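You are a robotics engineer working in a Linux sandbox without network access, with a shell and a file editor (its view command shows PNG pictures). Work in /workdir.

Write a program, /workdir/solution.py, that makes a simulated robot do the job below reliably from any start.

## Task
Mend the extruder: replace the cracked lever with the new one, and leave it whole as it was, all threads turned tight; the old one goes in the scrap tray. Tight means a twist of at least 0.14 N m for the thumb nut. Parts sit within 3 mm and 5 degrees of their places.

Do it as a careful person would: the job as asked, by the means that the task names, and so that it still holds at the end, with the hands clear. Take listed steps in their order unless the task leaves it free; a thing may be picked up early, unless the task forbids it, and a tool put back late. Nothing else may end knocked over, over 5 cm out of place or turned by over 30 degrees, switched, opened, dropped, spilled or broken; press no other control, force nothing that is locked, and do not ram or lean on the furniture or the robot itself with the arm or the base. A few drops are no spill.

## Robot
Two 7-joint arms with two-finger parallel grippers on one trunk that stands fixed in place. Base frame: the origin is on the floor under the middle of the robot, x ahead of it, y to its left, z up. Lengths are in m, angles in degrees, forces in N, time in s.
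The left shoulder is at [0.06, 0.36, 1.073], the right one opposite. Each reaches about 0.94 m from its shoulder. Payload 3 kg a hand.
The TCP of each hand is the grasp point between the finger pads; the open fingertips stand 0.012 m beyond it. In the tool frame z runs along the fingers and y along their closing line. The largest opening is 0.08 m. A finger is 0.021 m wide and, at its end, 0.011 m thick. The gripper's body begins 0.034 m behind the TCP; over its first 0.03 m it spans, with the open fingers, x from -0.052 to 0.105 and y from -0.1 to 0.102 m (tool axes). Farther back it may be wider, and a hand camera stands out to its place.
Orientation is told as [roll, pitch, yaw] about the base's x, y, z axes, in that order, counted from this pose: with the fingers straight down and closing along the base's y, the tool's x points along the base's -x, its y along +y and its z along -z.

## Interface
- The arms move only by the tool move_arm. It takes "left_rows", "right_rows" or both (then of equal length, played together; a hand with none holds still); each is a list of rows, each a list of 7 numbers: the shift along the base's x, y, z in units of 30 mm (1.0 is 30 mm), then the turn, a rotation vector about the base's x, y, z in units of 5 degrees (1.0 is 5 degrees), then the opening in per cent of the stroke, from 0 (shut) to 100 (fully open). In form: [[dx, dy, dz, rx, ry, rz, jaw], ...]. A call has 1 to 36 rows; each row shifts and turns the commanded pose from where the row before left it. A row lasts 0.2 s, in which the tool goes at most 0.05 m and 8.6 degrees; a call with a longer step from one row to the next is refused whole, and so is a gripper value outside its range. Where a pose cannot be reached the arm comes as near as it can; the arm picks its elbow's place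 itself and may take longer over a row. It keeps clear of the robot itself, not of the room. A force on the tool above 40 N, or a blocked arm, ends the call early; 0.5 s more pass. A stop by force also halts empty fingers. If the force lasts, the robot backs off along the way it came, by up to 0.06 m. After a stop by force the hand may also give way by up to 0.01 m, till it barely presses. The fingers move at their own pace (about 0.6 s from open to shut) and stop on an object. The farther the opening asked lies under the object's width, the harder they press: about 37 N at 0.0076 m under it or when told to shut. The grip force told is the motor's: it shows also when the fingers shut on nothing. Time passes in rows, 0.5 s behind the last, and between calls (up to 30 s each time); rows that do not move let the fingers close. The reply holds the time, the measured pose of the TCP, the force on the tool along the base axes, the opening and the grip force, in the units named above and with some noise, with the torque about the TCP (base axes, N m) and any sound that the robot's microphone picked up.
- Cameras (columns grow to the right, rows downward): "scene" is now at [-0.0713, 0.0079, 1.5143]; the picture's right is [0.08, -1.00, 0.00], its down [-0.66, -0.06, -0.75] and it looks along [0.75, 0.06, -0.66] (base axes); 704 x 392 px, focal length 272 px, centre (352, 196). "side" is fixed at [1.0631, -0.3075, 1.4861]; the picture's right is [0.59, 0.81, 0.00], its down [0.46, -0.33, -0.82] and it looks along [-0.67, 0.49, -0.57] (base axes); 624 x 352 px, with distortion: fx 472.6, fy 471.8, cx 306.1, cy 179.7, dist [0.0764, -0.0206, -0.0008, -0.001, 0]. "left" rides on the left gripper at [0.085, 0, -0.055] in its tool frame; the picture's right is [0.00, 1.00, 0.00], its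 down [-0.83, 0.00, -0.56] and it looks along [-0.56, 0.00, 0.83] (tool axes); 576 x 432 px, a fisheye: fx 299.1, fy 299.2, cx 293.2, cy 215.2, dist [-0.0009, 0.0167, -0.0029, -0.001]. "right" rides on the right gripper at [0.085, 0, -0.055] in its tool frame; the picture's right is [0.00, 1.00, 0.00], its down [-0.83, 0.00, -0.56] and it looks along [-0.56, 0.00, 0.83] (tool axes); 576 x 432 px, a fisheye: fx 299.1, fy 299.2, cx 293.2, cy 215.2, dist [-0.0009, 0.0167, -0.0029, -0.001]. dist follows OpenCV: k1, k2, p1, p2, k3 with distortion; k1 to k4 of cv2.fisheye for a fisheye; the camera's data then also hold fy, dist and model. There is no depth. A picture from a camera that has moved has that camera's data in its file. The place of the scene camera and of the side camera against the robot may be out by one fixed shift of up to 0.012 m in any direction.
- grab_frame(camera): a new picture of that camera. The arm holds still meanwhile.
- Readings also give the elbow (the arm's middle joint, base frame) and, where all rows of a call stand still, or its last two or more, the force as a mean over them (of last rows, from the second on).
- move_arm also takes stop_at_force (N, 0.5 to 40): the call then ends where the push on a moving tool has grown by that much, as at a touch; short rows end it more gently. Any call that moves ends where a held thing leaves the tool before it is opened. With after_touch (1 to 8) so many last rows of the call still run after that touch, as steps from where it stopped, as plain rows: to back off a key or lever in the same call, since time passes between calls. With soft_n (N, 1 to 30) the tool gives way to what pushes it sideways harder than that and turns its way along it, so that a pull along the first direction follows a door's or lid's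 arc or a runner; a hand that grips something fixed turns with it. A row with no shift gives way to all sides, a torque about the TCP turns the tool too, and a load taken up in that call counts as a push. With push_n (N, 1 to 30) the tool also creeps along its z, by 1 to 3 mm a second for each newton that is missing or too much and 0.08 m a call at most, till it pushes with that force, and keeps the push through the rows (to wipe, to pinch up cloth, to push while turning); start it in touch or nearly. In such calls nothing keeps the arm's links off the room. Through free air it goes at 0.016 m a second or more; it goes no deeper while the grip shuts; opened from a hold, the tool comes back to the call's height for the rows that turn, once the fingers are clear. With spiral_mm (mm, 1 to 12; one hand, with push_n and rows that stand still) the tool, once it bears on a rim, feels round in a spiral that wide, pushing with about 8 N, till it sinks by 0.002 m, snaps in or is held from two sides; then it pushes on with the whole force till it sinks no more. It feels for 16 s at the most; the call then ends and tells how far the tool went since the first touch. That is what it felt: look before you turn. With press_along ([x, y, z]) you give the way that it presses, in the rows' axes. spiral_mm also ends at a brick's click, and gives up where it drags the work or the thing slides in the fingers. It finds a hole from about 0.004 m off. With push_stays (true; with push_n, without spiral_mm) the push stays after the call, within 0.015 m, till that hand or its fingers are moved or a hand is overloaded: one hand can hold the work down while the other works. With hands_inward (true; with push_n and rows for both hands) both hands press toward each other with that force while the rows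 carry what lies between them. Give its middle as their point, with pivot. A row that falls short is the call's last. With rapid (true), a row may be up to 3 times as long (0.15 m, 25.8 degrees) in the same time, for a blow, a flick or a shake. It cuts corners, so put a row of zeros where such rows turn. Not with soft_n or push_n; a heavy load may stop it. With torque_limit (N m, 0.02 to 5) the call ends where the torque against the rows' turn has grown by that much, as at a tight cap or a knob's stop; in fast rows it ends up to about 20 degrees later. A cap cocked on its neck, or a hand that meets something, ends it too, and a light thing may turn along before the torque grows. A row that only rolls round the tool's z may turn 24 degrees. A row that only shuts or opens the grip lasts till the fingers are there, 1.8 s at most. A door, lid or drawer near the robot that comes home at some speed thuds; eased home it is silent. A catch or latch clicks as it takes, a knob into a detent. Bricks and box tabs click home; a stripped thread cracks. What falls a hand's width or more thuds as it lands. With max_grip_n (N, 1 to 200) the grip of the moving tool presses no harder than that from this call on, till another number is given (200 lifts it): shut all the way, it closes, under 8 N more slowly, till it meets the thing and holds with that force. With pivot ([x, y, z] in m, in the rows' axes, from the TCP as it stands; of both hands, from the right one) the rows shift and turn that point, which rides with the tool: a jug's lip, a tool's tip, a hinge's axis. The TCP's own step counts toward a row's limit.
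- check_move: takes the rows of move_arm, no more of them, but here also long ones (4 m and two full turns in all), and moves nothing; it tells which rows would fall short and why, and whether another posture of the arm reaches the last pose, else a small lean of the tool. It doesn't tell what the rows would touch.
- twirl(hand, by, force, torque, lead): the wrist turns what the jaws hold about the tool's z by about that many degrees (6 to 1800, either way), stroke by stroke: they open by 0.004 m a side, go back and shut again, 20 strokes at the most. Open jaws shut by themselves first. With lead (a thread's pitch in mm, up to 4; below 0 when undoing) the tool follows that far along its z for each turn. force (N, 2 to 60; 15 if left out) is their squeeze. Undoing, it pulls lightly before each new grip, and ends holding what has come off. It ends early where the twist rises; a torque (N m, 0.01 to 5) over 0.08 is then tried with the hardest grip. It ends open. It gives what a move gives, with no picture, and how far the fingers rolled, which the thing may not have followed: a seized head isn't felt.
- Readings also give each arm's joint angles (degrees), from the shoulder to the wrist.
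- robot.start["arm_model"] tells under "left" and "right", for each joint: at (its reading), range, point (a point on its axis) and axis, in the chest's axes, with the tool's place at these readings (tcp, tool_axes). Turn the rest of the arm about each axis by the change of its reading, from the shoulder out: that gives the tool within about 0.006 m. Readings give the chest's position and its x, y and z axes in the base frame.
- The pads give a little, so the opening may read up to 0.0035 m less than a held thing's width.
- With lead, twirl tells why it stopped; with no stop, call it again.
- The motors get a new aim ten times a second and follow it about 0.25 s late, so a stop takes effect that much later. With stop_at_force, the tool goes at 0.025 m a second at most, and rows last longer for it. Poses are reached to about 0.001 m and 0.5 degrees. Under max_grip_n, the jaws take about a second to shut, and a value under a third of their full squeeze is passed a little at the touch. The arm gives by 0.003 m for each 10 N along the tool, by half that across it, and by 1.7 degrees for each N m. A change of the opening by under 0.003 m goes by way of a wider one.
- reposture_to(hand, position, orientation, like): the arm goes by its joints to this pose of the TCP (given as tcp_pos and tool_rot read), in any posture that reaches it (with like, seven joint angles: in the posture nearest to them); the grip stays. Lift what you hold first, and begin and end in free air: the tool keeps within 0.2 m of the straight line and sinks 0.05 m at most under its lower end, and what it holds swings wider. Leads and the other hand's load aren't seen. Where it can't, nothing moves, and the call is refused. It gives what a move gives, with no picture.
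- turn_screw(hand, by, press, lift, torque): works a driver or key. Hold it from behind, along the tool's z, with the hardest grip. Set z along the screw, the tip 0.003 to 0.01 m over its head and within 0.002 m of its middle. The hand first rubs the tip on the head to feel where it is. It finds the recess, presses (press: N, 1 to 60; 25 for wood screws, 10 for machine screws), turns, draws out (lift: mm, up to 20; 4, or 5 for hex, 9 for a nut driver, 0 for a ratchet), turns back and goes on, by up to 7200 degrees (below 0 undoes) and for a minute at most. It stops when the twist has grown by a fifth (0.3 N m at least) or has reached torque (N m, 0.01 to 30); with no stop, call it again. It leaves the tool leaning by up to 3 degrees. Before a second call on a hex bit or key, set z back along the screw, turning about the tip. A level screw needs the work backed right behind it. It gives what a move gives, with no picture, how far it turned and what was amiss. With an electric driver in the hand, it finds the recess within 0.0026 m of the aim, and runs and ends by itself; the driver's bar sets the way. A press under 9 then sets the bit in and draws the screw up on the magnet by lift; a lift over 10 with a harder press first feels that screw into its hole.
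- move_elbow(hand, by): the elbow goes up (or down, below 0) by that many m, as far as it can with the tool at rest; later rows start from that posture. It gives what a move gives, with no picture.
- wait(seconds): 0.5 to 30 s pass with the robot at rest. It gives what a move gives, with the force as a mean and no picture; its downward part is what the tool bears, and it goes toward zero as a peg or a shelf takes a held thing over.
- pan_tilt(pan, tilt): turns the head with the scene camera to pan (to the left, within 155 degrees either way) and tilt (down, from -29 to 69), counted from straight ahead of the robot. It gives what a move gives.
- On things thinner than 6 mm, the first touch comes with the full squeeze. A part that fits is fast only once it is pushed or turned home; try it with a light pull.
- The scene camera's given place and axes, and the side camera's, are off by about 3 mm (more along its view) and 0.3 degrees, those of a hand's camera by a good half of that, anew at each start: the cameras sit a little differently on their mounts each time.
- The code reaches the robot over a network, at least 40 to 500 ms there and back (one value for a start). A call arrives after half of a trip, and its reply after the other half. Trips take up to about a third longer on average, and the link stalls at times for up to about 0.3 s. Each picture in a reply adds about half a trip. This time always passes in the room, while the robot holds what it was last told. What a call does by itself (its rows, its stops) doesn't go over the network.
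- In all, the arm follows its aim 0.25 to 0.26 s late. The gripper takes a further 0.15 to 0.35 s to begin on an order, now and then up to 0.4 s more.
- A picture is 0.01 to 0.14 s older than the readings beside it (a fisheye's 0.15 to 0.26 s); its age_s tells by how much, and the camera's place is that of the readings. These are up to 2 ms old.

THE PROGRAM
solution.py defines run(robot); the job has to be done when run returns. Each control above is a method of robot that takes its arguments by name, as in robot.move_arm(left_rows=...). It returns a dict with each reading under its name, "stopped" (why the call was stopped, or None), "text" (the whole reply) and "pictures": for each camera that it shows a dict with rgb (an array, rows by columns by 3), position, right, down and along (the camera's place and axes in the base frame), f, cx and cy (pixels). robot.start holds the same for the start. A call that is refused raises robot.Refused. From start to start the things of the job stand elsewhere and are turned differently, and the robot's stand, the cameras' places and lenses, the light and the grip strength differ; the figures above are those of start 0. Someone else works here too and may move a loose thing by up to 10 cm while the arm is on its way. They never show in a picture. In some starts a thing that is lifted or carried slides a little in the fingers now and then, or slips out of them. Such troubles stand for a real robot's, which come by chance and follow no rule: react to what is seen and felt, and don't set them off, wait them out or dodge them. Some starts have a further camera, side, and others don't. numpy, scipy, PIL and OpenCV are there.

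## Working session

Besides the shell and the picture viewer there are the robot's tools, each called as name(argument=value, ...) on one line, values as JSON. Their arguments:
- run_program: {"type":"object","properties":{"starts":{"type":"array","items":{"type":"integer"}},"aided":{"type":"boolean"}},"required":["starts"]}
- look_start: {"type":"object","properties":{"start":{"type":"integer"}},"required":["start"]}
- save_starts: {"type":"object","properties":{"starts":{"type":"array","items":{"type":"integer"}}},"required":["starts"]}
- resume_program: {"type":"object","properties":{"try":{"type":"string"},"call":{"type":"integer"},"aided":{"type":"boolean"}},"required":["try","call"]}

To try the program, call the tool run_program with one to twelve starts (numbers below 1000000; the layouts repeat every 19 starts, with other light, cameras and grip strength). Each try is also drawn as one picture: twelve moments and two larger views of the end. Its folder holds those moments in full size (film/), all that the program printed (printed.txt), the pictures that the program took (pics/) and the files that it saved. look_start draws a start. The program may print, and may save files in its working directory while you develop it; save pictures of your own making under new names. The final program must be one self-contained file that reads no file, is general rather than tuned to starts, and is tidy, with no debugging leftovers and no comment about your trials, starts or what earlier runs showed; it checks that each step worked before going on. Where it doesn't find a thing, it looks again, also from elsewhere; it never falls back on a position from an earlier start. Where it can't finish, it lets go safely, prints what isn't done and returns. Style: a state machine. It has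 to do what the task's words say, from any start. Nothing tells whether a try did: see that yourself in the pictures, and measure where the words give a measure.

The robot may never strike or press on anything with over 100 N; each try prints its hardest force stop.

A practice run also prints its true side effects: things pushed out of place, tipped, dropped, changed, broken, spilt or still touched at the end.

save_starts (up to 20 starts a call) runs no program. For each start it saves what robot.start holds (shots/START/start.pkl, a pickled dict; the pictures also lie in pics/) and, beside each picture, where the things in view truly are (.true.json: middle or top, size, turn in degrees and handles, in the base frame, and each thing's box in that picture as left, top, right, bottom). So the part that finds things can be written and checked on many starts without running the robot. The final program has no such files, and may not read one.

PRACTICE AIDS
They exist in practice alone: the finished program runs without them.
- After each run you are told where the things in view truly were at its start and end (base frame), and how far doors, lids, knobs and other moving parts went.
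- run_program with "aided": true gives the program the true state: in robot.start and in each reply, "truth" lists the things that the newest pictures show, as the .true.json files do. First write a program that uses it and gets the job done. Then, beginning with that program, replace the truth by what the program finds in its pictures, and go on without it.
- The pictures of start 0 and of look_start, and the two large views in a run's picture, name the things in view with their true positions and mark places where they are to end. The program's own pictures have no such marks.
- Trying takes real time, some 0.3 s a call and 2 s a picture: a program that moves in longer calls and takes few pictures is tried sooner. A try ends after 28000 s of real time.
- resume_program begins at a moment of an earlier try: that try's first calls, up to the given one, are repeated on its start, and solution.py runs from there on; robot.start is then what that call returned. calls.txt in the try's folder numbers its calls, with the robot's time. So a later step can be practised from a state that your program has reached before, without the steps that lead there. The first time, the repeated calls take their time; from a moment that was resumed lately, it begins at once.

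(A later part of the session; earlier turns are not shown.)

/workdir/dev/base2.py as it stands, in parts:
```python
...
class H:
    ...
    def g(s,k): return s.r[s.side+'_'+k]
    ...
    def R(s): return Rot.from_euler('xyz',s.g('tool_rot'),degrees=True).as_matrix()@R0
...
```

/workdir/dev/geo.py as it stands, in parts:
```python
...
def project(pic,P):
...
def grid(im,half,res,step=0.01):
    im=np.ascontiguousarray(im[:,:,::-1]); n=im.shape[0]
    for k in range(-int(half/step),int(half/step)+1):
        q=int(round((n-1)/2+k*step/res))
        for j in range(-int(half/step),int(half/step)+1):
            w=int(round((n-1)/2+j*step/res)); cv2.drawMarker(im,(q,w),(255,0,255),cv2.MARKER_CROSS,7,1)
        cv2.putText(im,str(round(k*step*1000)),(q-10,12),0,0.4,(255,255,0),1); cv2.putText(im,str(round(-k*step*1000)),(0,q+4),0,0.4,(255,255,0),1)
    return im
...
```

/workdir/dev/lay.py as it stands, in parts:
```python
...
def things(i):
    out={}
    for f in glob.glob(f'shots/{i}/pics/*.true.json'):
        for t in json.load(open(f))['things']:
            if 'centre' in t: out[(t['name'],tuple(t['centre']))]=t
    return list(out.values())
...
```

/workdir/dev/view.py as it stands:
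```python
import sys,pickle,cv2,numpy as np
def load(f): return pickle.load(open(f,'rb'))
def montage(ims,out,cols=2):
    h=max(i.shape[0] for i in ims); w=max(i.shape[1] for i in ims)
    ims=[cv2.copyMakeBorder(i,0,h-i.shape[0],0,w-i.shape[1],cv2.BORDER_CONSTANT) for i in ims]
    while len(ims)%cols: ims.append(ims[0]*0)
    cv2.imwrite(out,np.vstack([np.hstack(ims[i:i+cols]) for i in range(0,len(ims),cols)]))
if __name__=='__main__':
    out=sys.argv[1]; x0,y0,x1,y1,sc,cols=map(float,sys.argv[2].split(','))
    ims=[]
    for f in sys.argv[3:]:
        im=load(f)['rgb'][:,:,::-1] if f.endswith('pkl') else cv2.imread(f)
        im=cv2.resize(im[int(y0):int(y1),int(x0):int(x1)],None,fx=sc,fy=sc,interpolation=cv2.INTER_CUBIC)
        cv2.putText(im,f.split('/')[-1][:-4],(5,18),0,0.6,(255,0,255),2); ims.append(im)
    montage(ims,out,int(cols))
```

run_program(starts=[0], aided=true)

```text
start 0: the program ran to its end; ended at 316 s after 224 calls; force stops 0; side effects: sf arm old was dropped, not set down; picture: runs/008_start0/film.png
truly, at the start (base frame, m): new lever middle [0.526, -0.016, 0.906], turned -168.0 degrees; extruder cover middle [0.666, 0.083, 0.975], turned -135.0 degrees; thumb nut middle [0.676, 0.116, 0.979], turned -135.0 degrees; thumb nut middle [0.634, 0.074, 0.979], turned -135.0 degrees; cracked lever middle [0.663, 0.061, 0.96], turned -135.0 degrees; scrap tray top [0.617, -0.061, 0.904], turned -132.0 degrees; scrap tray middle [0.617, -0.061, 0.911], turned -132.0 degrees; cleaning cloth middle [0.796, -0.191, 0.901]; printed cube middle [0.831, -0.032, 0.91], turned 13.0 degrees
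truly, at the end (base frame, m): new lever middle [0.526, -0.016, 0.906], turned -168.0 degrees; extruder cover middle [0.667, 0.083, 0.975], turned -135.0 degrees; drive gear middle [0.663, 0.086, 0.96], turned -135.0 degrees; thumb nut middle [0.72, 0.2, 0.906], turned 9.0 degrees; thumb nut middle [0.765, 0.153, 0.906], turned 9.0 degrees; cracked lever middle [0.627, 0.026, 0.906], turned 142.0 degrees; scrap tray top [0.617, -0.061, 0.904], turned -132.0 degrees; scrap tray middle [0.617, -0.061, 0.911], turned -132.0 degrees; printed cube middle [0.831, -0.032, 0.91], turned 13.0 degrees; sanding block middle [0.898, -0.007, 0.915], turned -55.0 degrees; printed cube middle [0.873, -0.074, 0.91], turned 50.0 degrees; printed bracket middle [0.937, 0.06, 0.92], turned -61.0 degrees; cleaning cloth middle [0.796, -0.191, 0.901]; printed gear middle [0.986, 0.11, 0.904], turned -135.0 degrees; printed knob middle [0.937, -0.124, 0.913], turned 87.0 degrees; printed bracket middle [0.997, -0.028, 0.92], turned -24.0 degrees
56] [0.3, -0.1, 45.0] F [-0.26, 0.48, 0.08] T [0.0, 0.0, 0.0] gap 0.0 28.3 j7 108.1  [] [('new lever', [0.526, -0.016, 0.906], -168.0, 0)]
in 277.1 [0.6502 0.0469 0.9847] [-0.1, 0.2, 45.0] F [-0.26, -0.1, 0.1] T [0.0, 0.0, -0.02] gap 0.0 28.7 j7 108.1  [] [('new lever', [0.526, -0.016, 0.906], -168.0, 0)]
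in 278.7 [0.6493 0.0455 0.9819] [0.3, -0.1, 45.1] F [0.23, -0.31, -0.06] T [0.0, -0.02, -0.02] gap 0.0 28.3 j7 108.3  [] [('new lever', [0.526, -0.016, 0.906], -168.0, 0)]
in 280.5 [0.6504 0.0458 0.9783] [-0.5, -0.2, 45.1] F [0.0, 0.05, -0.2] T [-0.02, 0.01, -0.02] gap 0.0 29.2 j7 108.4  [] [('new lever', [0.526, -0.016, 0.906], -168.0, 0)]
in 282.1 [0.6505 0.0472 0.9763] [-0.1, 0.2, 44.6] F [-0.13, 0.04, 0.23] T [-0.01, -0.01, -0.02] gap 0.0 28.5 j7 107.7  [] [('new lever', [0.526, -0.016, 0.906], -168.0, 0)]
in 283.8 [0.6503 0.0467 0.9733] [0.3, -0.1, 45.0] F [-0.12, -0.06, -0.13] T [0.03, 0.01, 0.01] gap 0.0 28.7 j7 108.2  [] [('new lever', [0.526, -0.016, 0.906], -168.0, 0)]
out 287.1 [0.652  0.0447 1.0135] [0.3, -0.1, 45.0] F [0.6, 0.1, 0.2] T [0.02, 0.01, 0.02] gap 0.02 0.1 j7 107.3  [] [('new lever', [0.526, -0.016, 0.906], -168.0, 0)]
grip 297.1 [0.8031 0.2194 0.9206] [-0.5, 0.0, 45.1] F [-0.07, -0.13, -0.06] T [-0.01, -0.01, 0.01] gap 0.0107 37.1 j7 81.5  [] [('extruder cover', [0.793, 0.229, 0.909], -135.0, 0)]
in 305.6 [0.6764 0.0735 0.999 ] [-0.2, -0.1, 45.1] F [-0.02, 0.02, -0.32] T [-0.03, 0.02, -0.03] gap 0.0107 36.4 j7 103.8  [] [('extruder cover', [0.667, 0.084, 0.987], -135.0, 0)]
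in 307.4 [0.6766 0.0728 0.9943] [0.2, 0.3, 45.1] F [-0.41, 0.43, -0.39] T [0.04, 0.01, -0.04] gap 0.0107 37.1 j7 103.7  [] [('extruder cover', [0.667, 0.083, 0.982], -135.0, 1)]
in 308.9 [0.6763 0.0727 0.9932] [-0.2, -0.1, 45.0] F [-0.31, 0.16, -0.24] T [0.0, 0.0, -0.03] gap 0.0107 37.5 j7 104.0  [] [('extruder cover', [0.667, 0.083, 0.981], -135.0, 0)]
in 310.9 [0.6762 0.0729 0.9888] [-0.2, -0.1, 45.1] F [0.2, -0.02, -0.05] T [-0.01, -0.02, 0.02] gap 0.0107 36.6 j7 104.1  [] [('extruder cover', [0.666, 0.083, 0.977], -135.0, 0)]
in 312.5 [0.6765 0.0727 0.9877] [0.2, 0.1, 45.0] F [-0.3, 0.9, 0.7] T [-0.04, 0.03, -0.02] gap 0.0107 37.4 j7 103.9 stopped in row 5 (left hand): the force on the tool changed by as much as was asked; the c [] [('extruder cover', [0.667, 0.083, 0.976], -135.0, 1)]
out 314.4 [0.6759 0.0726 1.0256] [0.2, 0.1, 45.0] F [0.1, -0.7, -0.1] T [0.0, 0.02, -0.03] gap 0.0279 0.0 j7 102.9  [] [('extruder cover', [0.667, 0.083, 0.975], -135.0, 0)]
```

```bash
cd /workdir; d=$(ls -d runs/* | tail -1); cat $d/printed.txt | cut -c1-300 | sed 's/thumb nut//g'; ls $d | tr '\n' ' '
```

```text
turned 45.0 [0.6762 0.1159 0.9872] [-0.3, -0.2, 81.3] F [-0.23, 2.82, -4.25] T [0.0, -0.06, 0.0] gap 0.0192 37.5 j7 119.2  [] [('', [0.676, 0.116, 0.98], 153.0, 0), ('', [0.634, 0.074, 0.979], -135.0, 0)]
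turned 53.7 [0.676  0.1164 0.9878] [-0.3, 0.0, 81.8] F [1.96, 2.77, -3.84] T [0.03, 0.0, -0.01] gap 0.0191 36.7 j7 118.5  [] [('', [0.676, 0.116, 0.98], 81.0, 0), ('', [0.634, 0.074, 0.979], -135.0, 0)]
turned 62.5 [0.676  0.1161 0.9884] [-0.4, -0.2, 81.6] F [1.87, 2.39, -4.4] T [0.04, 0.03, -0.01] gap 0.019 37.0 j7 116.4  [] [('', [0.676, 0.116, 0.981], 10.0, 0), ('', [0.634, 0.074, 0.979], -135.0, 0)]
turned 71.0 [0.6759 0.1165 0.9898] [-0.1, -0.3, 81.6] F [2.29, 2.91, -2.98] T [0.06, 0.03, 0.05] gap 0.0189 36.9 j7 116.4  [] [('', [0.676, 0.116, 0.982], -62.0, 0), ('', [0.634, 0.074, 0.979], -135.0, 0)]
turned 79.6 [0.676  0.1157 0.9904] [-0.3, -0.2, 81.3] F [0.06, 0.08, 0.09] T [0.0, 0.0, -0.02] gap 0.0193 36.3 j7 116.3  [] [('', [0.676, 0.116, 0.982], -134.0, 0), ('', [0.634, 0.074, 0.979], -135.0, 0)]
pull 80.8 [0.6761 0.1147 0.9933] [-0.2, -0.2, 81.3] F [-0.2, -0.02, 0.39] T [-0.01, 0.0, -0.01] gap 0.0193 37.1 j7 116.2  [] []
down 91.3 [0.7198 0.2003 0.9144] [0.0, 0.0, -135.2] F [0.0, 0.7, 0.2] T [-0.01, 0.05, 0.0] gap 0.0193 36.8 j7 -92.3 stopped in row 4 (left hand): the force on the tool changed by as much as was asked; the c [] []
put 92.5 [0.7198 0.2004 0.9144] [0.0, 0.0, -135.2] F [0.06, 0.02, 0.02] T [0.01, 0.01, 0.01] gap 0.0363 0.0 j7 -92.3  [] [('', [0.72, 0.2, 0.906], 9.0, 0), ('', [0.634, 0.074, 0.979], -135.0, 0)]
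turned 107.2 [0.6337 0.0735 0.9873] [0.2, 0.0, 81.0] F [-0.56, -0.82, -4.9] T [-0.12, 0.02, 0.0] gap 0.0191 36.8 j7 118.9  [] [('', [0.72, 0.2, 0.906], 9.0, 0), ('', [0.634, 0.074, 0.98], 153.0, 0)]
turned 115.8 [0.6334 0.0731 0.9894] [0.0, -0.1, 81.4] F [-2.58, -3.02, -2.21] T [0.02, -0.05, 0.0] gap 0.0191 36.7 j7 119.1  [] [('', [0.72, 0.2, 0.906], 9.0, 0), ('', [0.634, 0.074, 0.98], 81.0, 0)]
turned 124.4 [0.6334 0.073  0.9892] [0.1, 0.0, 81.5] F [-2.85, -3.07, -3.54] T [0.07, -0.04, 0.0] gap 0.019 37.3 j7 118.8  [] [('', [0.72, 0.2, 0.906], 9.0, 0), ('', [0.634, 0.074, 0.981], 10.0, 0)]
turned 133.1 [0.6335 0.073  0.9897] [0.2, 0.1, 81.2] F [-3.21, 0.54, -5.22] T [0.01, -0.04, 0.0] gap 0.019 37.4 j7 118.6  [] [('', [0.72, 0.2, 0.906], 9.0, 0), ('', [0.634, 0.074, 0.982], -63.0, 0)]
turned 141.5 [0.6346 0.0747 0.9932] [0.2, 0.1, 80.8] F [-0.86, -1.57, -1.51] T [0.01, -0.01, 0.01] gap 0.0193 37.2 j7 118.0  [] [('', [0.72, 0.2, 0.906], 9.0, 0), ('', [0.635, 0.076, 0.985], -135.0, 0)]
pull 142.7 [0.6343 0.0738 0.9959] [0.2, 0.1, 80.7] F [0.17, 0.16, -0.34] T [0.02, -0.03, 0.02] gap 0.0193 36.9 j7 118.0  [] []
down 153.3 [0.7658 0.1541 0.9147] [-0.1, -0.1, -135.2] F [0.2, -0.7, 1.0] T [0.04, 0.0, -0.01] gap 0.0193 36.9 j7 -96.1 stopped in row 4 (left hand): the force on the tool changed by as much as was asked; the c [] []
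put 154.5 [0.7658 0.1541 0.9147] [-0.1, -0.1, -135.2] F [0.1, -0.06, 0.09] T [0.01, -0.01, -0.03] gap 0.036 0.1 j7 -96.1  [] [('', [0.72, 0.2, 0.906], 9.0, 0), ('', [0.765, 0.153, 0.906], 9.0, 0)]
rib 176.5 [0.6765 0.0727 0.9872] [-0.1, 0.3, 45.1] F [-0.86, 1.04, 0.38] T [0.04, 0.07, -0.02] gap 0.0108 36.8 j7 82.8  [] [('extruder cover', [0.667, 0.083, 0.976], -135.0, 1)]
lift 179.4 [0.6761 0.0711 1.0179] [-0.2, 0.3, 45.1] F [1.0, 0.4, -0.8] T [0.0, 0.03, 0.0] gap 0.0108 36.9 j7 82.0  [] [('extruder cover', [0.666, 0.081, 1.006], -135.0, 1)]
down 184.9 [0.803  0.2193 0.9205] [0.1, 0.0, 45.0] F [0.4, 0.5, 0.0] T [-0.04, 0.02, -0.02] gap 0.0108 37.7 j7 67.6 stopped in row 5 (left hand): the force on the tool changed by as much as was asked; the c [] []
put 186.1 [0.803  0.2193 0.9205] [0.1, -0.1, 45.0] F [-0.02, -0.14, 0.04] T [0.0, -0.03, -0.01] gap 0.0355 0.1 j7 67.7  [] [('extruder cover', [0.793, 0.23, 0.908], -135.0, 0)]
atlever 212.4 [0.6501 0.0463 0.9729] [0.0, 0.0, 45.1] F [0.0, -0.2, 0.3] T [0.03, -0.04, 0.01] gap 0.0193 0.1 j7 85.2 stopped in row 1 (left hand): the force on the tool changed by as much as was asked; the c [] []
grip 214.7 [0.6502 0.0464 0.9729] [0.0, 0.0, 45.1] F [0.06, 0.16, 0.01] T [0.0, -0.01, 0.02] gap 0.0099 37.0 j7 85.1  [] [('cracked lever', [0.663, 0.061, 0.96], -135.0, 0)]
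lift 217.5 [0.6499 0.0463 0.9781] [0.0, 0.0, 45.1] F [0.88, 1.59, -0.33] T [0.01, 0.0, 0.0] gap 0.0099 36.5 j7 85.1  [] [('cracked lever', [0.662, 0.061, 0.965], -135.0, 0)]
lift 219.1 [0.6499 0.046  0.9831] [0.0, 0.0, 45.1] F [0.66, 0.52, -0.05] T [-0.02, -0.01, -0.01] gap 0.0099 37.2 j7 84.8  [] [('cracked lever', [0.662, 0.061, 0.97], -135.0, 0)]
lift 220.7 [0.6499 0.046  0.988 ] [-0.1, 0.0, 44.5] F [-0.07, -0.23, -0.12] T [0.0, 0.0, 0.0] gap 0.0099 36.6 j7 84.2  [] [('cracked lever', [0.663, 0.061, 0.975], -136.0, 0)]
lift 222.2 [0.6495 0.0461 0.993 ] [-0.1, 0.0, 45.0] F [0.11, 0.01, 0.26] T [0.03, -0.05, 0.02] gap 0.0099 37.2 j7 84.5  [] [('cracked lever', [0.662, 0.061, 0.98], -135.0, 0)]
down 231.9 [ 0.6213 -0.0234  1.0133] [0.2, 0.0, 46.7] F [0.0, 0.9, -0.2] T [-0.01, 0.0, -0.02] gap 0.0099 36.9 j7 115.9  ['left hand out of reach, approached as far as the arm can: row 4 (row 4: the arm would meet the other arm; short by 0.003 m and 0.0 degrees)'] []
put 233.1 [ 0.6213 -0.0234  1.0133] [0.2, 0.0, 46.7] F [0.04, -0.03, 0.22] T [0.0, 0.0, 0.0] gap 0.0357 0.1 j7 115.9  [] [('cracked lever', [0.626, 0.025, 0.909], 141.0, 154)]
grip 265.2 [0.5619 0.0136 1.0216] [0.0, 0.2, 21.3] F [0.16, -0.04, 0.04] T [0.0, -0.01, 0.0] gap 0.0 29.3 j7 95.5  [] [('new lever', [0.526, -0.016, 0.906], -168.0, 0)]
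hover 273.0 [0.6501 0.0463 0.9879] [-0.2, -0.2, 45.0] F [-0.3, -0.3, -0.3] T [0.01, -0.01, 0.0] gap 0.0 28.2 j7 108.2  [] [('new lever', [0.526, -0.016, 0.906], -168.0, 0)]
in 275.8 [0.6503 0.0468 0.9856] [0.3, -0.1, 45.0] F [-0.26, 0.48, 0.08] T [0.0, 0.0, 0.0] gap 0.0 28.3 j7 108.1  [] [('new lever', [0.526, -0.016, 0.906], -168.0, 0)]
in 277.1 [0.6502 0.0469 0.9847] [-0.1, 0.2, 45.0] F [-0.26, -0.1, 0.1] T [0.0, 0.0, -0.02] gap 0.0 28.7 j7 108.1  [] [('new lever', [0.526, -0.016, 0.906], -168.0, 0)]
in 278.7 [0.6493 0.0455 0.9819] [0.3, -0.1, 45.1] F [0.23, -0.31, -0.06] T [0.0, -0.02, -0.02] gap 0.0 28.3 j7 108.3  [] [('new lever', [0.526, -0.016, 0.906], -168.0, 0)]
in 280.5 [0.6504 0.0458 0.9783] [-0.5, -0.2, 45.1] F [0.0, 0.05, -0.2] T [-0.02, 0.01, -0.02] gap 0.0 29.2 j7 108.4  [] [('new lever', [0.526, -0.016, 0.906], -168.0, 0)]
in 282.1 [0.6505 0.0472 0.9763] [-0.1, 0.2, 44.6] F [-0.13, 0.04, 0.23] T [-0.01, -0.01, -0.02] gap 0.0 28.5 j7 107.7  [] [('new lever', [0.526, -0.016, 0.906], -168.0, 0)]
in 283.8 [0.6503 0.0467 0.9733] [0.3, -0.1, 45.0] F [-0.12, -0.06, -0.13] T [0.03, 0.01, 0.01] gap 0.0 28.7 j7 108.2  [] [('new lever', [0.526, -0.016, 0.906], -168.0, 0)]
out 287.1 [0.652  0.0447 1.0135] [0.3, -0.1, 45.0] F [0.6, 0.1, 0.2] T [0.02, 0.01, 0.02] gap 0.02 0.1 j7 107.3  [] [('new lever', [0.526, -0.016, 0.906], -168.0, 0)]
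grip 297.1 [0.8031 0.2194 0.9206] [-0.5, 0.0, 45.1] F [-0.07, -0.13, -0.06] T [-0.01, -0.01, 0.01] gap 0.0107 37.1 j7 81.5  [] [('extruder cover', [0.793, 0.229, 0.909], -135.0, 0)]
in 305.6 [0.6764 0.0735 0.999 ] [-0.2, -0.1, 45.1] F [-0.02, 0.02, -0.32] T [-0.03, 0.02, -0.03] gap 0.0107 36.4 j7 103.8  [] [('extruder cover', [0.667, 0.084, 0.987], -135.0, 0)]
in 307.4 [0.6766 0.0728 0.9943] [0.2, 0.3, 45.1] F [-0.41, 0.43, -0.39] T [0.04, 0.01, -0.04] gap 0.0107 37.1 j7 103.7  [] [('extruder cover', [0.667, 0.083, 0.982], -135.0, 1)]
in 308.9 [0.6763 0.0727 0.9932] [-0.2, -0.1, 45.0] F [-0.31, 0.16, -0.24] T [0.0, 0.0, -0.03] gap 0.0107 37.5 j7 104.0  [] [('extruder cover', [0.667, 0.083, 0.981], -135.0, 0)]
in 310.9 [0.6762 0.0729 0.9888] [-0.2, -0.1, 45.1] F [0.2, -0.02, -0.05] T [-0.01, -0.02, 0.02] gap 0.0107 36.6 j7 104.1  [] [('extruder cover', [0.666, 0.083, 0.977], -135.0, 0)]
in 312.5 [0.6765 0.0727 0.9877] [0.2, 0.1, 45.0] F [-0.3, 0.9, 0.7] T [-0.04, 0.03, -0.02] gap 0.0107 37.4 j7 103.9 stopped in row 5 (left hand): the force on the tool changed by as much as was asked; the c [] [('extruder cover', [0.667, 0.083, 0.976], -135.0, 1)]
out 314.4 [0.6759 0.0726 1.0256] [0.2, 0.1, 45.0] F [0.1, -0.7, -0.1] T [0.0, 0.02, -0.03] gap 0.0279 0.0 j7 102.9  [] [('extruder cover', [0.667, 0.083, 0.975], -135.0, 0)]
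calls.txt film film.png g_00_closed70.pkl g_01_closed0.pkl g_02_closed-70.pkl g_03_closed-135.pkl g_04_closed-200.pkl g_05_closedtiltA.pkl g_06_closedtiltB.pkl g_07_closedtiltC.pkl g_08_closedhigh.pkl g_09_nutat.pkl g_10_nutheld.pkl g_11_nutput.pkl g_12_nuttable.pkl g_13_nutat.pkl g_14_nutheld.pkl g_15_nutput.pkl g_16_nuttable.pkl g_17_nonuts-135.pkl g_18_nonuts-45.pkl g_19_nonuts45.pkl g_20_ribheld.pkl g_21_coverlift.pkl g_22_coverput.pkl g_23_covertable.pkl g_24_open-135.pkl g_25_open-45.pkl g_26_open45.pkl g_27_atlever.pkl g_28_oldheld.pkl g_29_oldlift.pkl g_30_tray.pkl g_31_empty-135.pkl g_32_empty-45.pkl g_33_empty45.pkl g_34_new-60.pkl g_35_new60.pkl g_36_new12.pkl g_37_newover.pkl g_38_newat.pkl g_39_newheld.pkl g_40_newhover.pkl g_41_newin.pkl g_42_newdone.pkl g_43_coverhover.pkl g_44_coverdone.pkl pics printed.txt solution.py 
```

```bash
cd /workdir; d=runs/008_start0; python3 dev/view.py pics/a.png 120,40,470,390,1.4,4 $d/g_0[0-9]*.pkl $d/g_1[0-2]*.pkl $d/g_19* $d/g_2[13]*;  python3 dev/view.py pics/b.png 120,40,470,390,1.8,3 $d/g_2[789]*.pkl $d/g_3[0-3]*.pkl $d/g_36* $d/g_43*
```

```text
(no output)
```

View /workdir/pics/a.png

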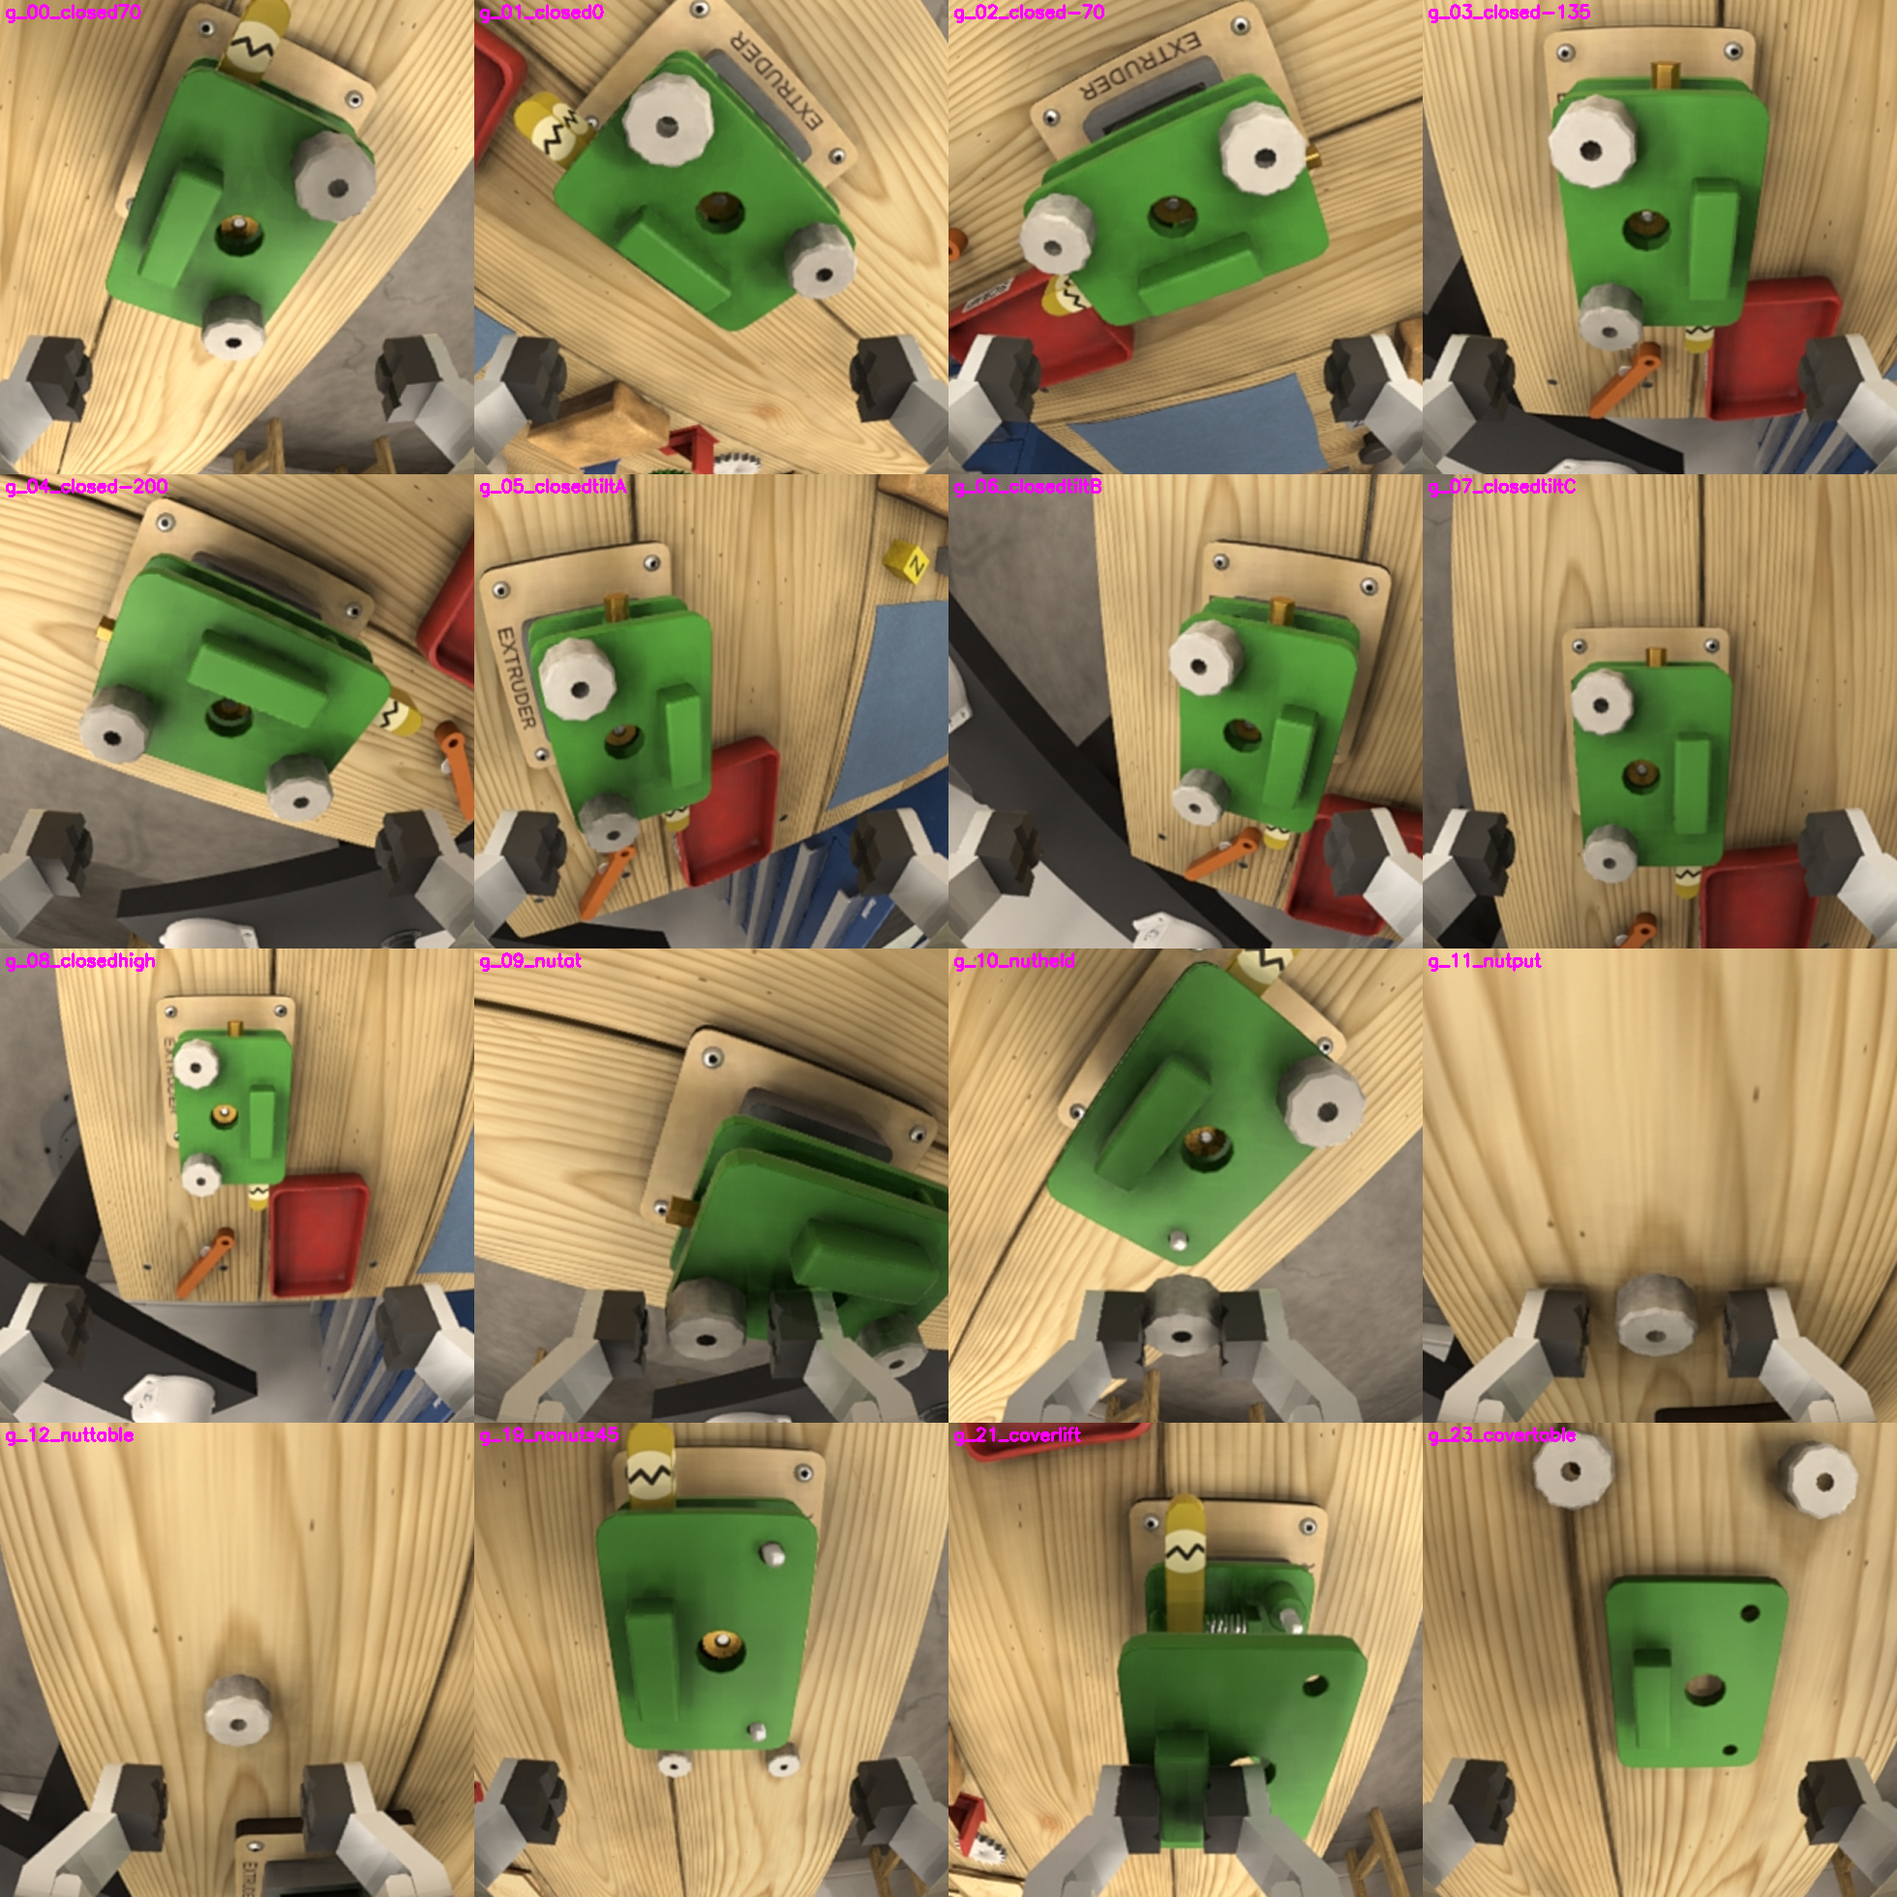

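View /workdir/pics/b.png

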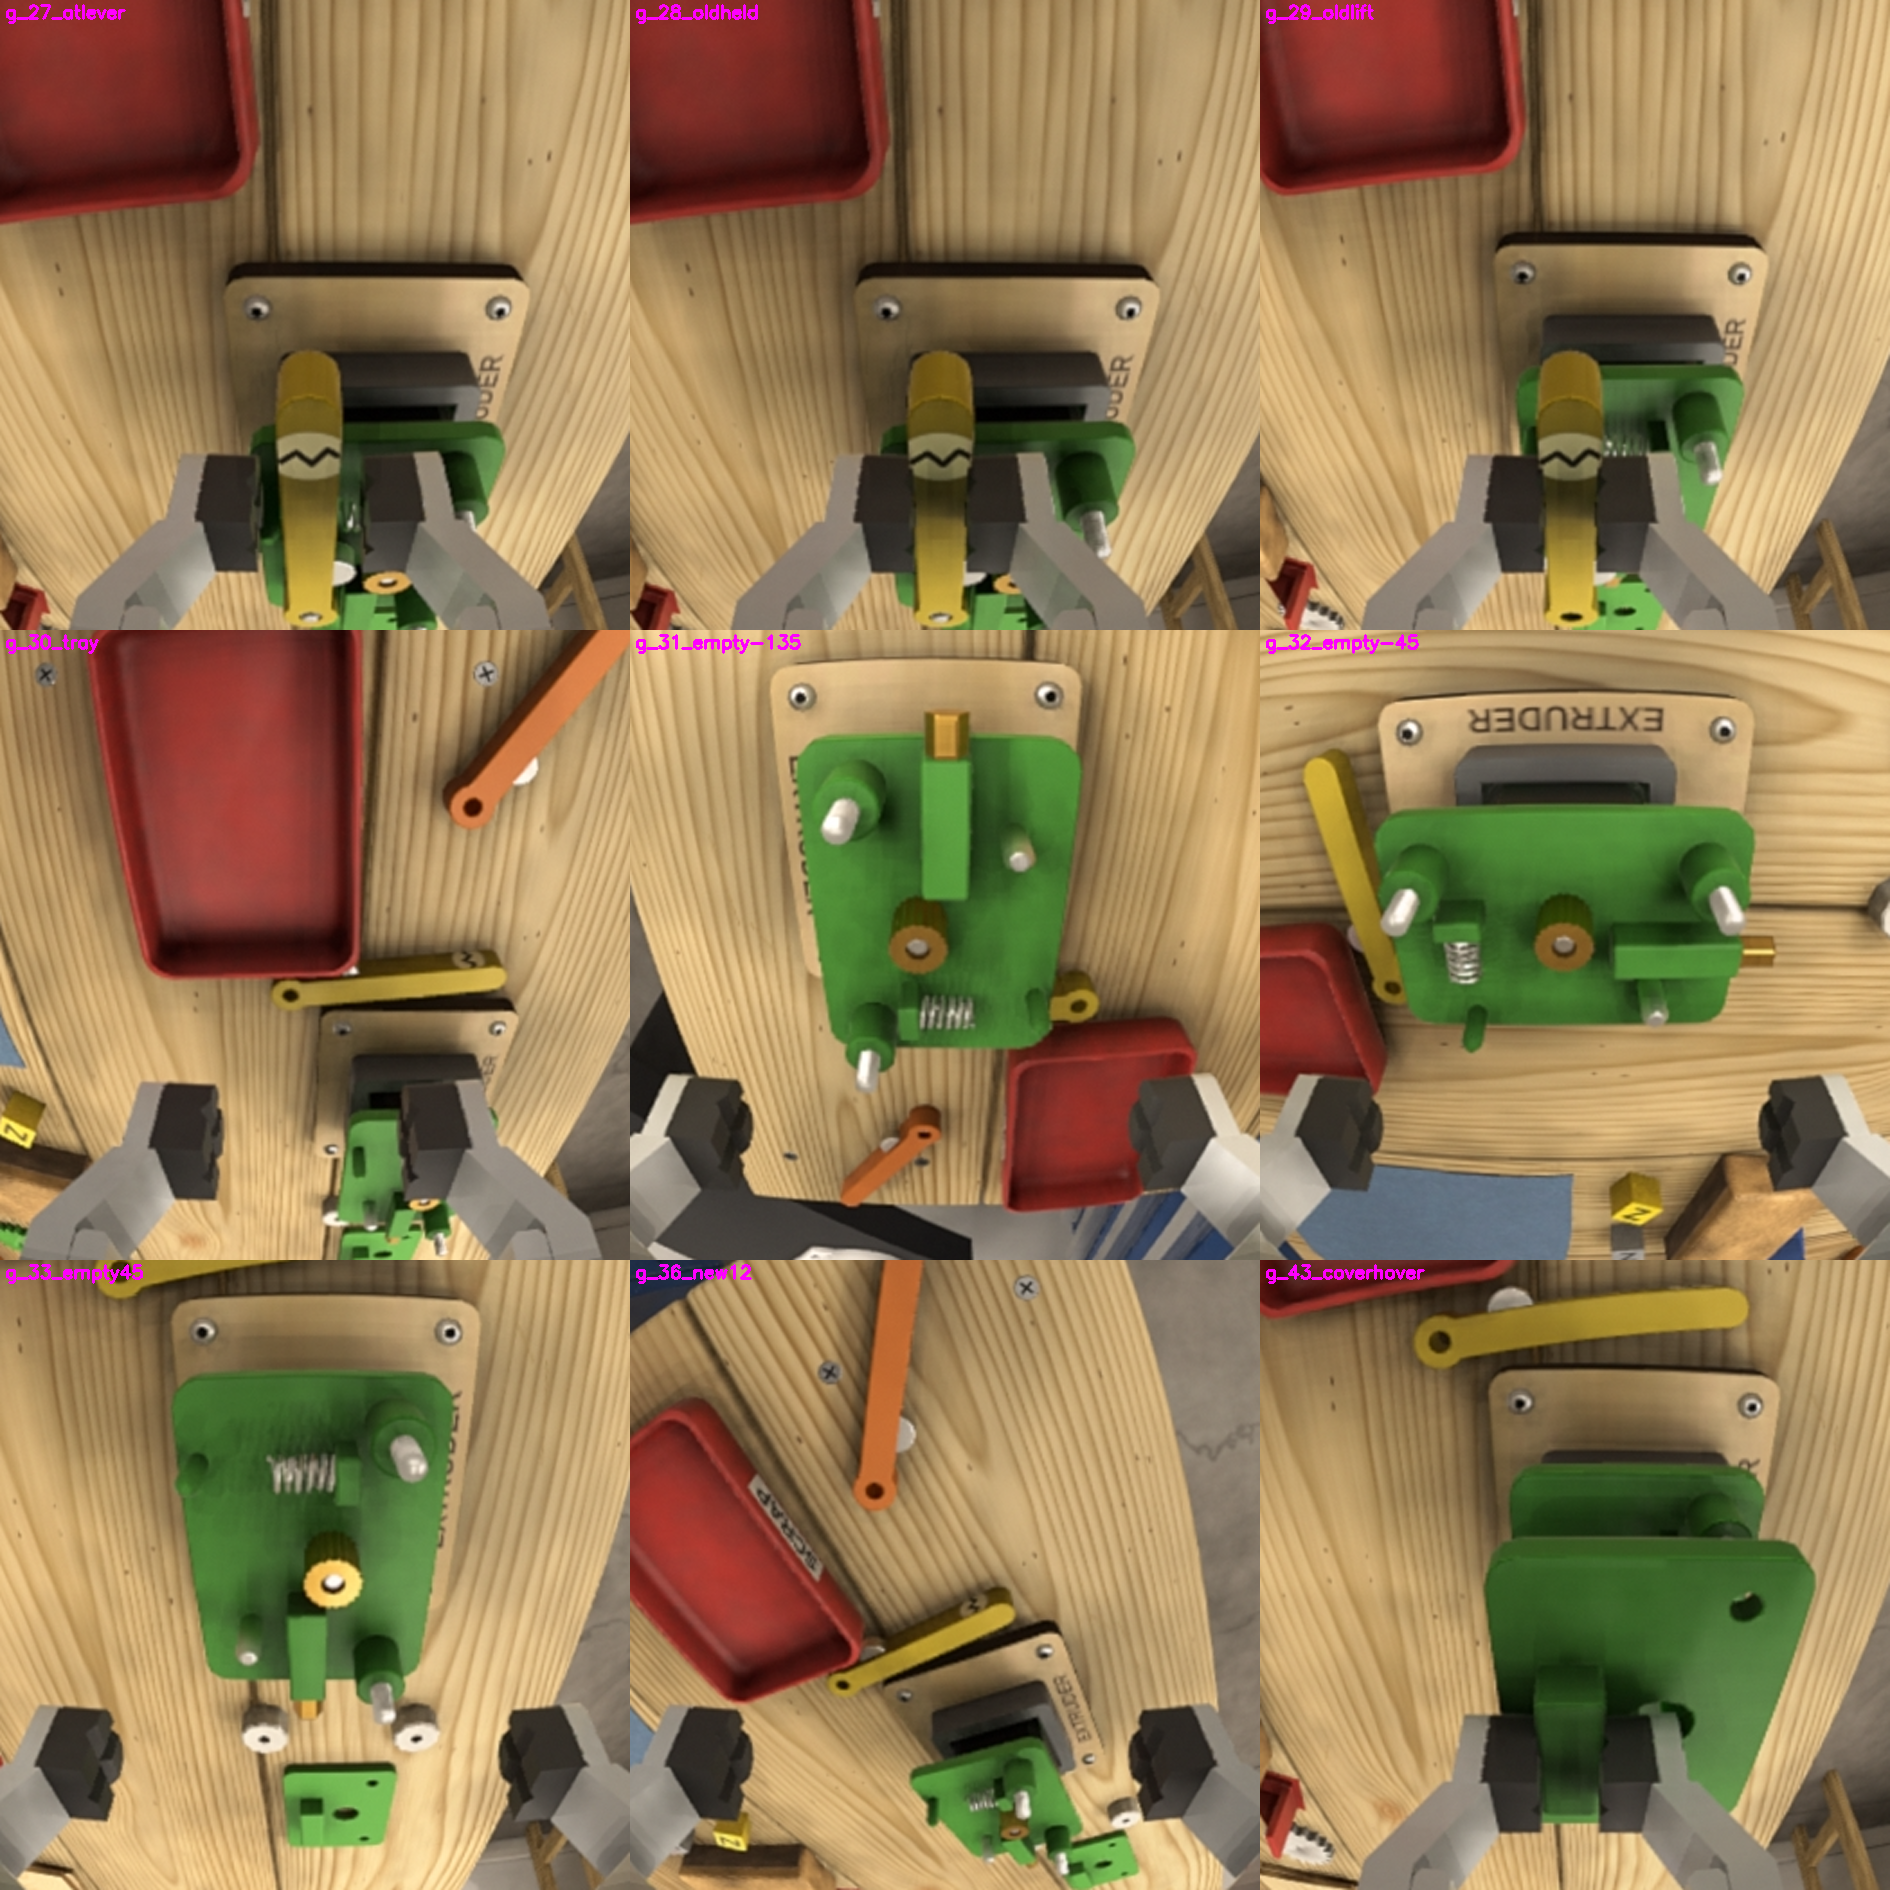

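```bash
cd /workdir; python3 -c "
import pickle,numpy as np,sys,glob
from scipy.spatial.transform import Rotation as Rot
np.set_printoptions(precision=2,suppress=True)
for f in sorted(glob.glob('runs/008_start0/g_*.pkl'))[::2]:
    p=pickle.load(open(f,'rb')); R=p['R']; C=np.c_[p['right'],p['down'],p['along']]
    M=R.T@C; N=np.array([[0,-0.8268,-0.5625],[1,0,0],[0,-0.5625,0.8268]])
    print(f[16:-4].ljust(20),R.T@(p['position']-p['tcp'])*1000,Rot.from_matrix(M@N.T).as_rotvec(degrees=True),p['age_s'])
"
cat > dev/chroma.py <<'EOF'
import sys,pickle,numpy as np,cv2; sys.path.insert(0,'dev')
from geo import *; from lay import things
np.set_printoptions(precision=2,suppress=True,linewidth=200)
def Rz(a): a=np.radians(a); return np.array([[np.cos(a),-np.sin(a),0],[np.sin(a),np.cos(a),0],[0,0,1]])
for i in range(19):
    s=pickle.load(open(f'shots/{i}/start.pkl','rb')); T=things(i); g=lambda n:[t for t in T if t['name']==n]
    for cam in ('right',):
        p=s['pictures'][cam]; im=p['rgb'].astype(float)
        def col(P):
            uv=np.round(project(p,np.array(P))).astype(int).reshape(-1,2); uv=uv[(uv[:,0]>0)&(uv[:,0]<575)&(uv[:,1]>0)&(uv[:,1]<431)]
            return np.median(im[uv[:,1],uv[:,0]],0) if len(uv) else np.ones(3)
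        c=np.array(g('extruder cover')[0]['centre']); E=lambda u,v,z:[*(c+Rz(-135)@[u,v,0])[:2],z]
        wood=col([E(u,v,0.9) for u in np.arange(-.2,.2,.01) for v in np.arange(-.09,.15,.01)])
        ch=lambda x:np.log((x[[0,2]]+8)/(x[1]+8))
        l=g('new lever')[0]; o=col([np.array(l['centre'])+Rz(l['yaw'])@[u,0.002,0.004] for u in np.arange(-.02,.035,.003)])
        red=col([np.array(t['centre'])+[u,v,-0.007] for t in g('scrap tray') for u in (-.01,0,.01) for v in (-.01,0,.01)]+[[0,0,0]])
        gr=col([E(u,v,0.973) for u in np.arange(-.03,.03,.005) for v in (0.004,0.008,0.02)])
        nut=col([E(u+du,-.016+dv,0.985) for u in (-.03,.03) for du,dv in ((.005,0),(-.005,0),(0,.005),(0,-.005))])
        body=np.median(im[415:430,250:330].reshape(-1,3),0)
        print(i,wood,ch(wood),'orange',ch(o)-ch(wood),'red',ch(red)-ch(wood),'green',ch(gr)-ch(wood),'nut',ch(nut)-ch(wood),'body',ch(body)-ch(wood))
EOF
python3 dev/chroma.py
python3 -c "
import sys; sys.path.insert(0,'dev')
from geo import *; from view import *
ims=[]
def side(i,hand,plane):
    s=load(f'shots/{i}/start.pkl'); p=s['pictures']['side']; t=np.array(s[hand+'_tcp_pos'])
    half=0.13;res=0.0004;n=int(2*half/res); g=(np.arange(n)-(n-1)/2)*res; u,v=np.meshgrid(g,-g)
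    P=t+np.stack([-u if plane=='x' else 0*u+0.03,u if plane=='y' else 0*u,v+0.06],-1); uv=project(p,P).astype(np.float32)
    print(i,p['position']-t)
    return grid(cv2.remap(p['rgb'],uv[...,0],uv[...,1],cv2.INTER_CUBIC),half,res,0.02)
montage([side(2,'left','x'),side(6,'right','y'),side(0,'right','y'),side(9,'right','x')],'pics/a.png',2)
"
```

```text
g_00_closed70        [ 85.19  -0.06 -55.05] [-0.06 -0.08 -0.06] 0.217
g_02_closed-70       [ 84.96  -0.19 -55.45] [ 0.05  0.14 -0.02] 0.209
g_04_closed-200      [ 85.27   0.12 -55.3 ] [ 0.09  0.01 -0.07] 0.211
g_06_closedtiltB     [ 84.83   0.12 -55.41] [ 0.06  0.04 -0.01] 0.214
g_08_closedhigh      [ 84.9    0.24 -55.25] [ 0.09  0.04 -0.03] 0.241
g_10_nutheld         [ 85.23  -0.06 -55.16] [-0.01 -0.02  0.02] 0.228
g_12_nuttable        [ 84.99  -0.01 -55.2 ] [ 0.08  0.01 -0.05] 0.229
g_14_nutheld         [ 85.57  -0.12 -55.25] [-0.07 -0.12 -0.07] 0.212
g_16_nuttable        [ 85.     0.25 -54.96] [ 0.03 -0.   -0.06] 0.212
g_18_nonuts-45       [ 84.78  -0.07 -55.2 ] [-0.08  0.07  0.  ] 0.208
g_20_ribheld         [ 85.19   0.05 -55.3 ] [-0.07  0.04  0.01] 0.218
g_22_coverput        [ 84.97   0.03 -55.25] [-0.06  0.02 -0.02] 0.228
g_24_open-135        [ 84.9    0.03 -55.15] [ 0.02  0.04 -0.04] 0.238
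g_26_open45          [ 85.35  -0.21 -55.3 ] [-0.07 -0.04  0.03] 0.227
g_28_oldheld         [ 85.14   0.01 -55.3 ] [-0.05  0.03  0.01] 0.223
g_30_tray            [ 85.18   0.03 -55.  ] [-0.05  0.02 -0.02] 0.237
g_32_empty-45        [ 85.28   0.13 -55.3 ] [-0.04  0.08  0.02] 0.209
g_34_new-60          [ 85.04  -0.41 -55.4 ] [-0.09  0.02 -0.07] 0.223
g_36_new12           [ 85.    -0.32 -55.5 ] [-0.09  0.02 -0.06] 0.222
g_38_newat           [ 85.13  -0.37 -55.4 ] [-0.09  0.01 -0.07] 0.221
g_40_newhover        [ 85.16  -0.26 -55.3 ] [-0.14 -0.   -0.03] 0.231
g_42_newdone         [ 85.11  -0.07 -55.05] [-0.07 -0.01 -0.05] 0.208
g_44_coverdone       [ 85.37  -0.23 -55.25] [-0.1  -0.05 -0.05] 0.209
0 [202.  172.  118.5] [ 0.15 -0.35] orange [ 0.32 -0.16] red [0.7  0.22] green [-0.61 -0.36] nut [-0.13  0.27] body [-0.09  0.25]
1 [135. 124.  90.] [ 0.08 -0.3 ] orange [ 0.34 -0.19] red [0.66 0.22] green [-0.55 -0.27] nut [-0.1   0.26] body [-0.11  0.29]
2 [213. 194. 154.] [ 0.09 -0.22] orange [ 0.3  -0.19] red [0.72 0.23] green [-0.58 -0.29] nut [-0.11  0.18] body [-0.12  0.26]
3 [195. 183. 136.] [ 0.06 -0.28] orange [ 0.33 -0.13] red [0.61 0.24] green [-0.55 -0.28] nut [-0.09  0.25] body [-0.11  0.28]
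4 [195. 166. 115.] [ 0.15 -0.35] orange [ 0.32 -0.1 ] red [0.6  0.25] green [-0.5  -0.22] nut [-0.1   0.27] body [-0.11  0.29]
5 [206. 182. 129.] [ 0.12 -0.33] orange [-0.46 -0.32] red [0.81 0.23] green [-0.61 -0.33] nut [-0.12  0.22] body [-0.12  0.27]
6 [223.5 197.  144. ] [ 0.12 -0.3 ] orange [ 0.33 -0.13] red [0.72 0.27] green [-0.61 -0.32] nut [-0.11  0.23] body [-0.1   0.29]
7 [178.  168.5 125.5] [ 0.05 -0.28] orange [ 0.36 -0.2 ] red [0.55 0.27] green [-0.54 -0.22] nut [-0.12  0.27] body [-0.09  0.28]
8 [191. 172. 128.] [ 0.1  -0.28] orange [ 0.33 -0.23] red [-0.1   0.28] green [-0.64 -0.37] nut [-0.06  0.15] body [-0.12  0.28]
9 [189. 170. 124.] [ 0.1 -0.3] orange [ 0.31 -0.14] red [0.61 0.24] green [-0.54 -0.25] nut [-0.1   0.25] body [-0.11  0.28]
10 [193. 165. 118.] [ 0.15 -0.32] orange [ 0.32 -0.22] red [0.85 0.22] green [-0.64 -0.37] nut [-0.11  0.27] body [-0.1   0.27]
11 [195. 174. 137.] [ 0.11 -0.23] orange [-0.49 -0.25] red [0.55 0.27] green [-0.58 -0.3 ] nut [-0.08  0.17] body [-0.12  0.28]
12 [240. 204. 142.] [ 0.16 -0.35] orange [ 0.22 -0.18] red [0.58 0.25] green [-0.53 -0.25] nut [-0.16  0.28] body [-0.09  0.25]
13 [207. 185. 139.] [ 0.11 -0.27] orange [ 0.31 -0.16] red [0.78 0.22] green [-0.61 -0.34] nut [-0.11  0.27] body [-0.11  0.27]
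14 [204. 180. 131.] [ 0.12 -0.3 ] orange [ 0.34 -0.2 ] red [0.74 0.21] green [-0.61 -0.34] nut [-0.13  0.23] body [-0.11  0.27]
15 [173. 159. 121.] [ 0.08 -0.26] orange [ 0.31 -0.12] red [0.7  0.24] green [-0.58 -0.28] nut [-0.06  0.14] body [-0.11  0.28]
16 [188. 163. 122.] [ 0.14 -0.27] orange [ 0.33 -0.24] red [0.78 0.2 ] green [-0.65 -0.38] nut [-0.06  0.1 ] body [-0.12  0.26]
17 [193. 164. 117.] [ 0.16 -0.32] orange [ 0.34 -0.13] red [0.71 0.24] green [-0.57 -0.32] nut [-0.11  0.25] body [-0.11  0.28]
18 [180. 163. 120.] [ 0.09 -0.29] orange [ 0.29 -0.1 ] red [0.57 0.25] green [-0.56 -0.28] nut [-0.11  0.23] body [-0.11  0.26]
2 [-0.1009 -0.9361  0.2451]
6 [0.5844 0.0823 0.3083]
0 [ 0.5509 -0.1754  0.298 ]
9 [-0.3541 -0.2698  0.2854]
```

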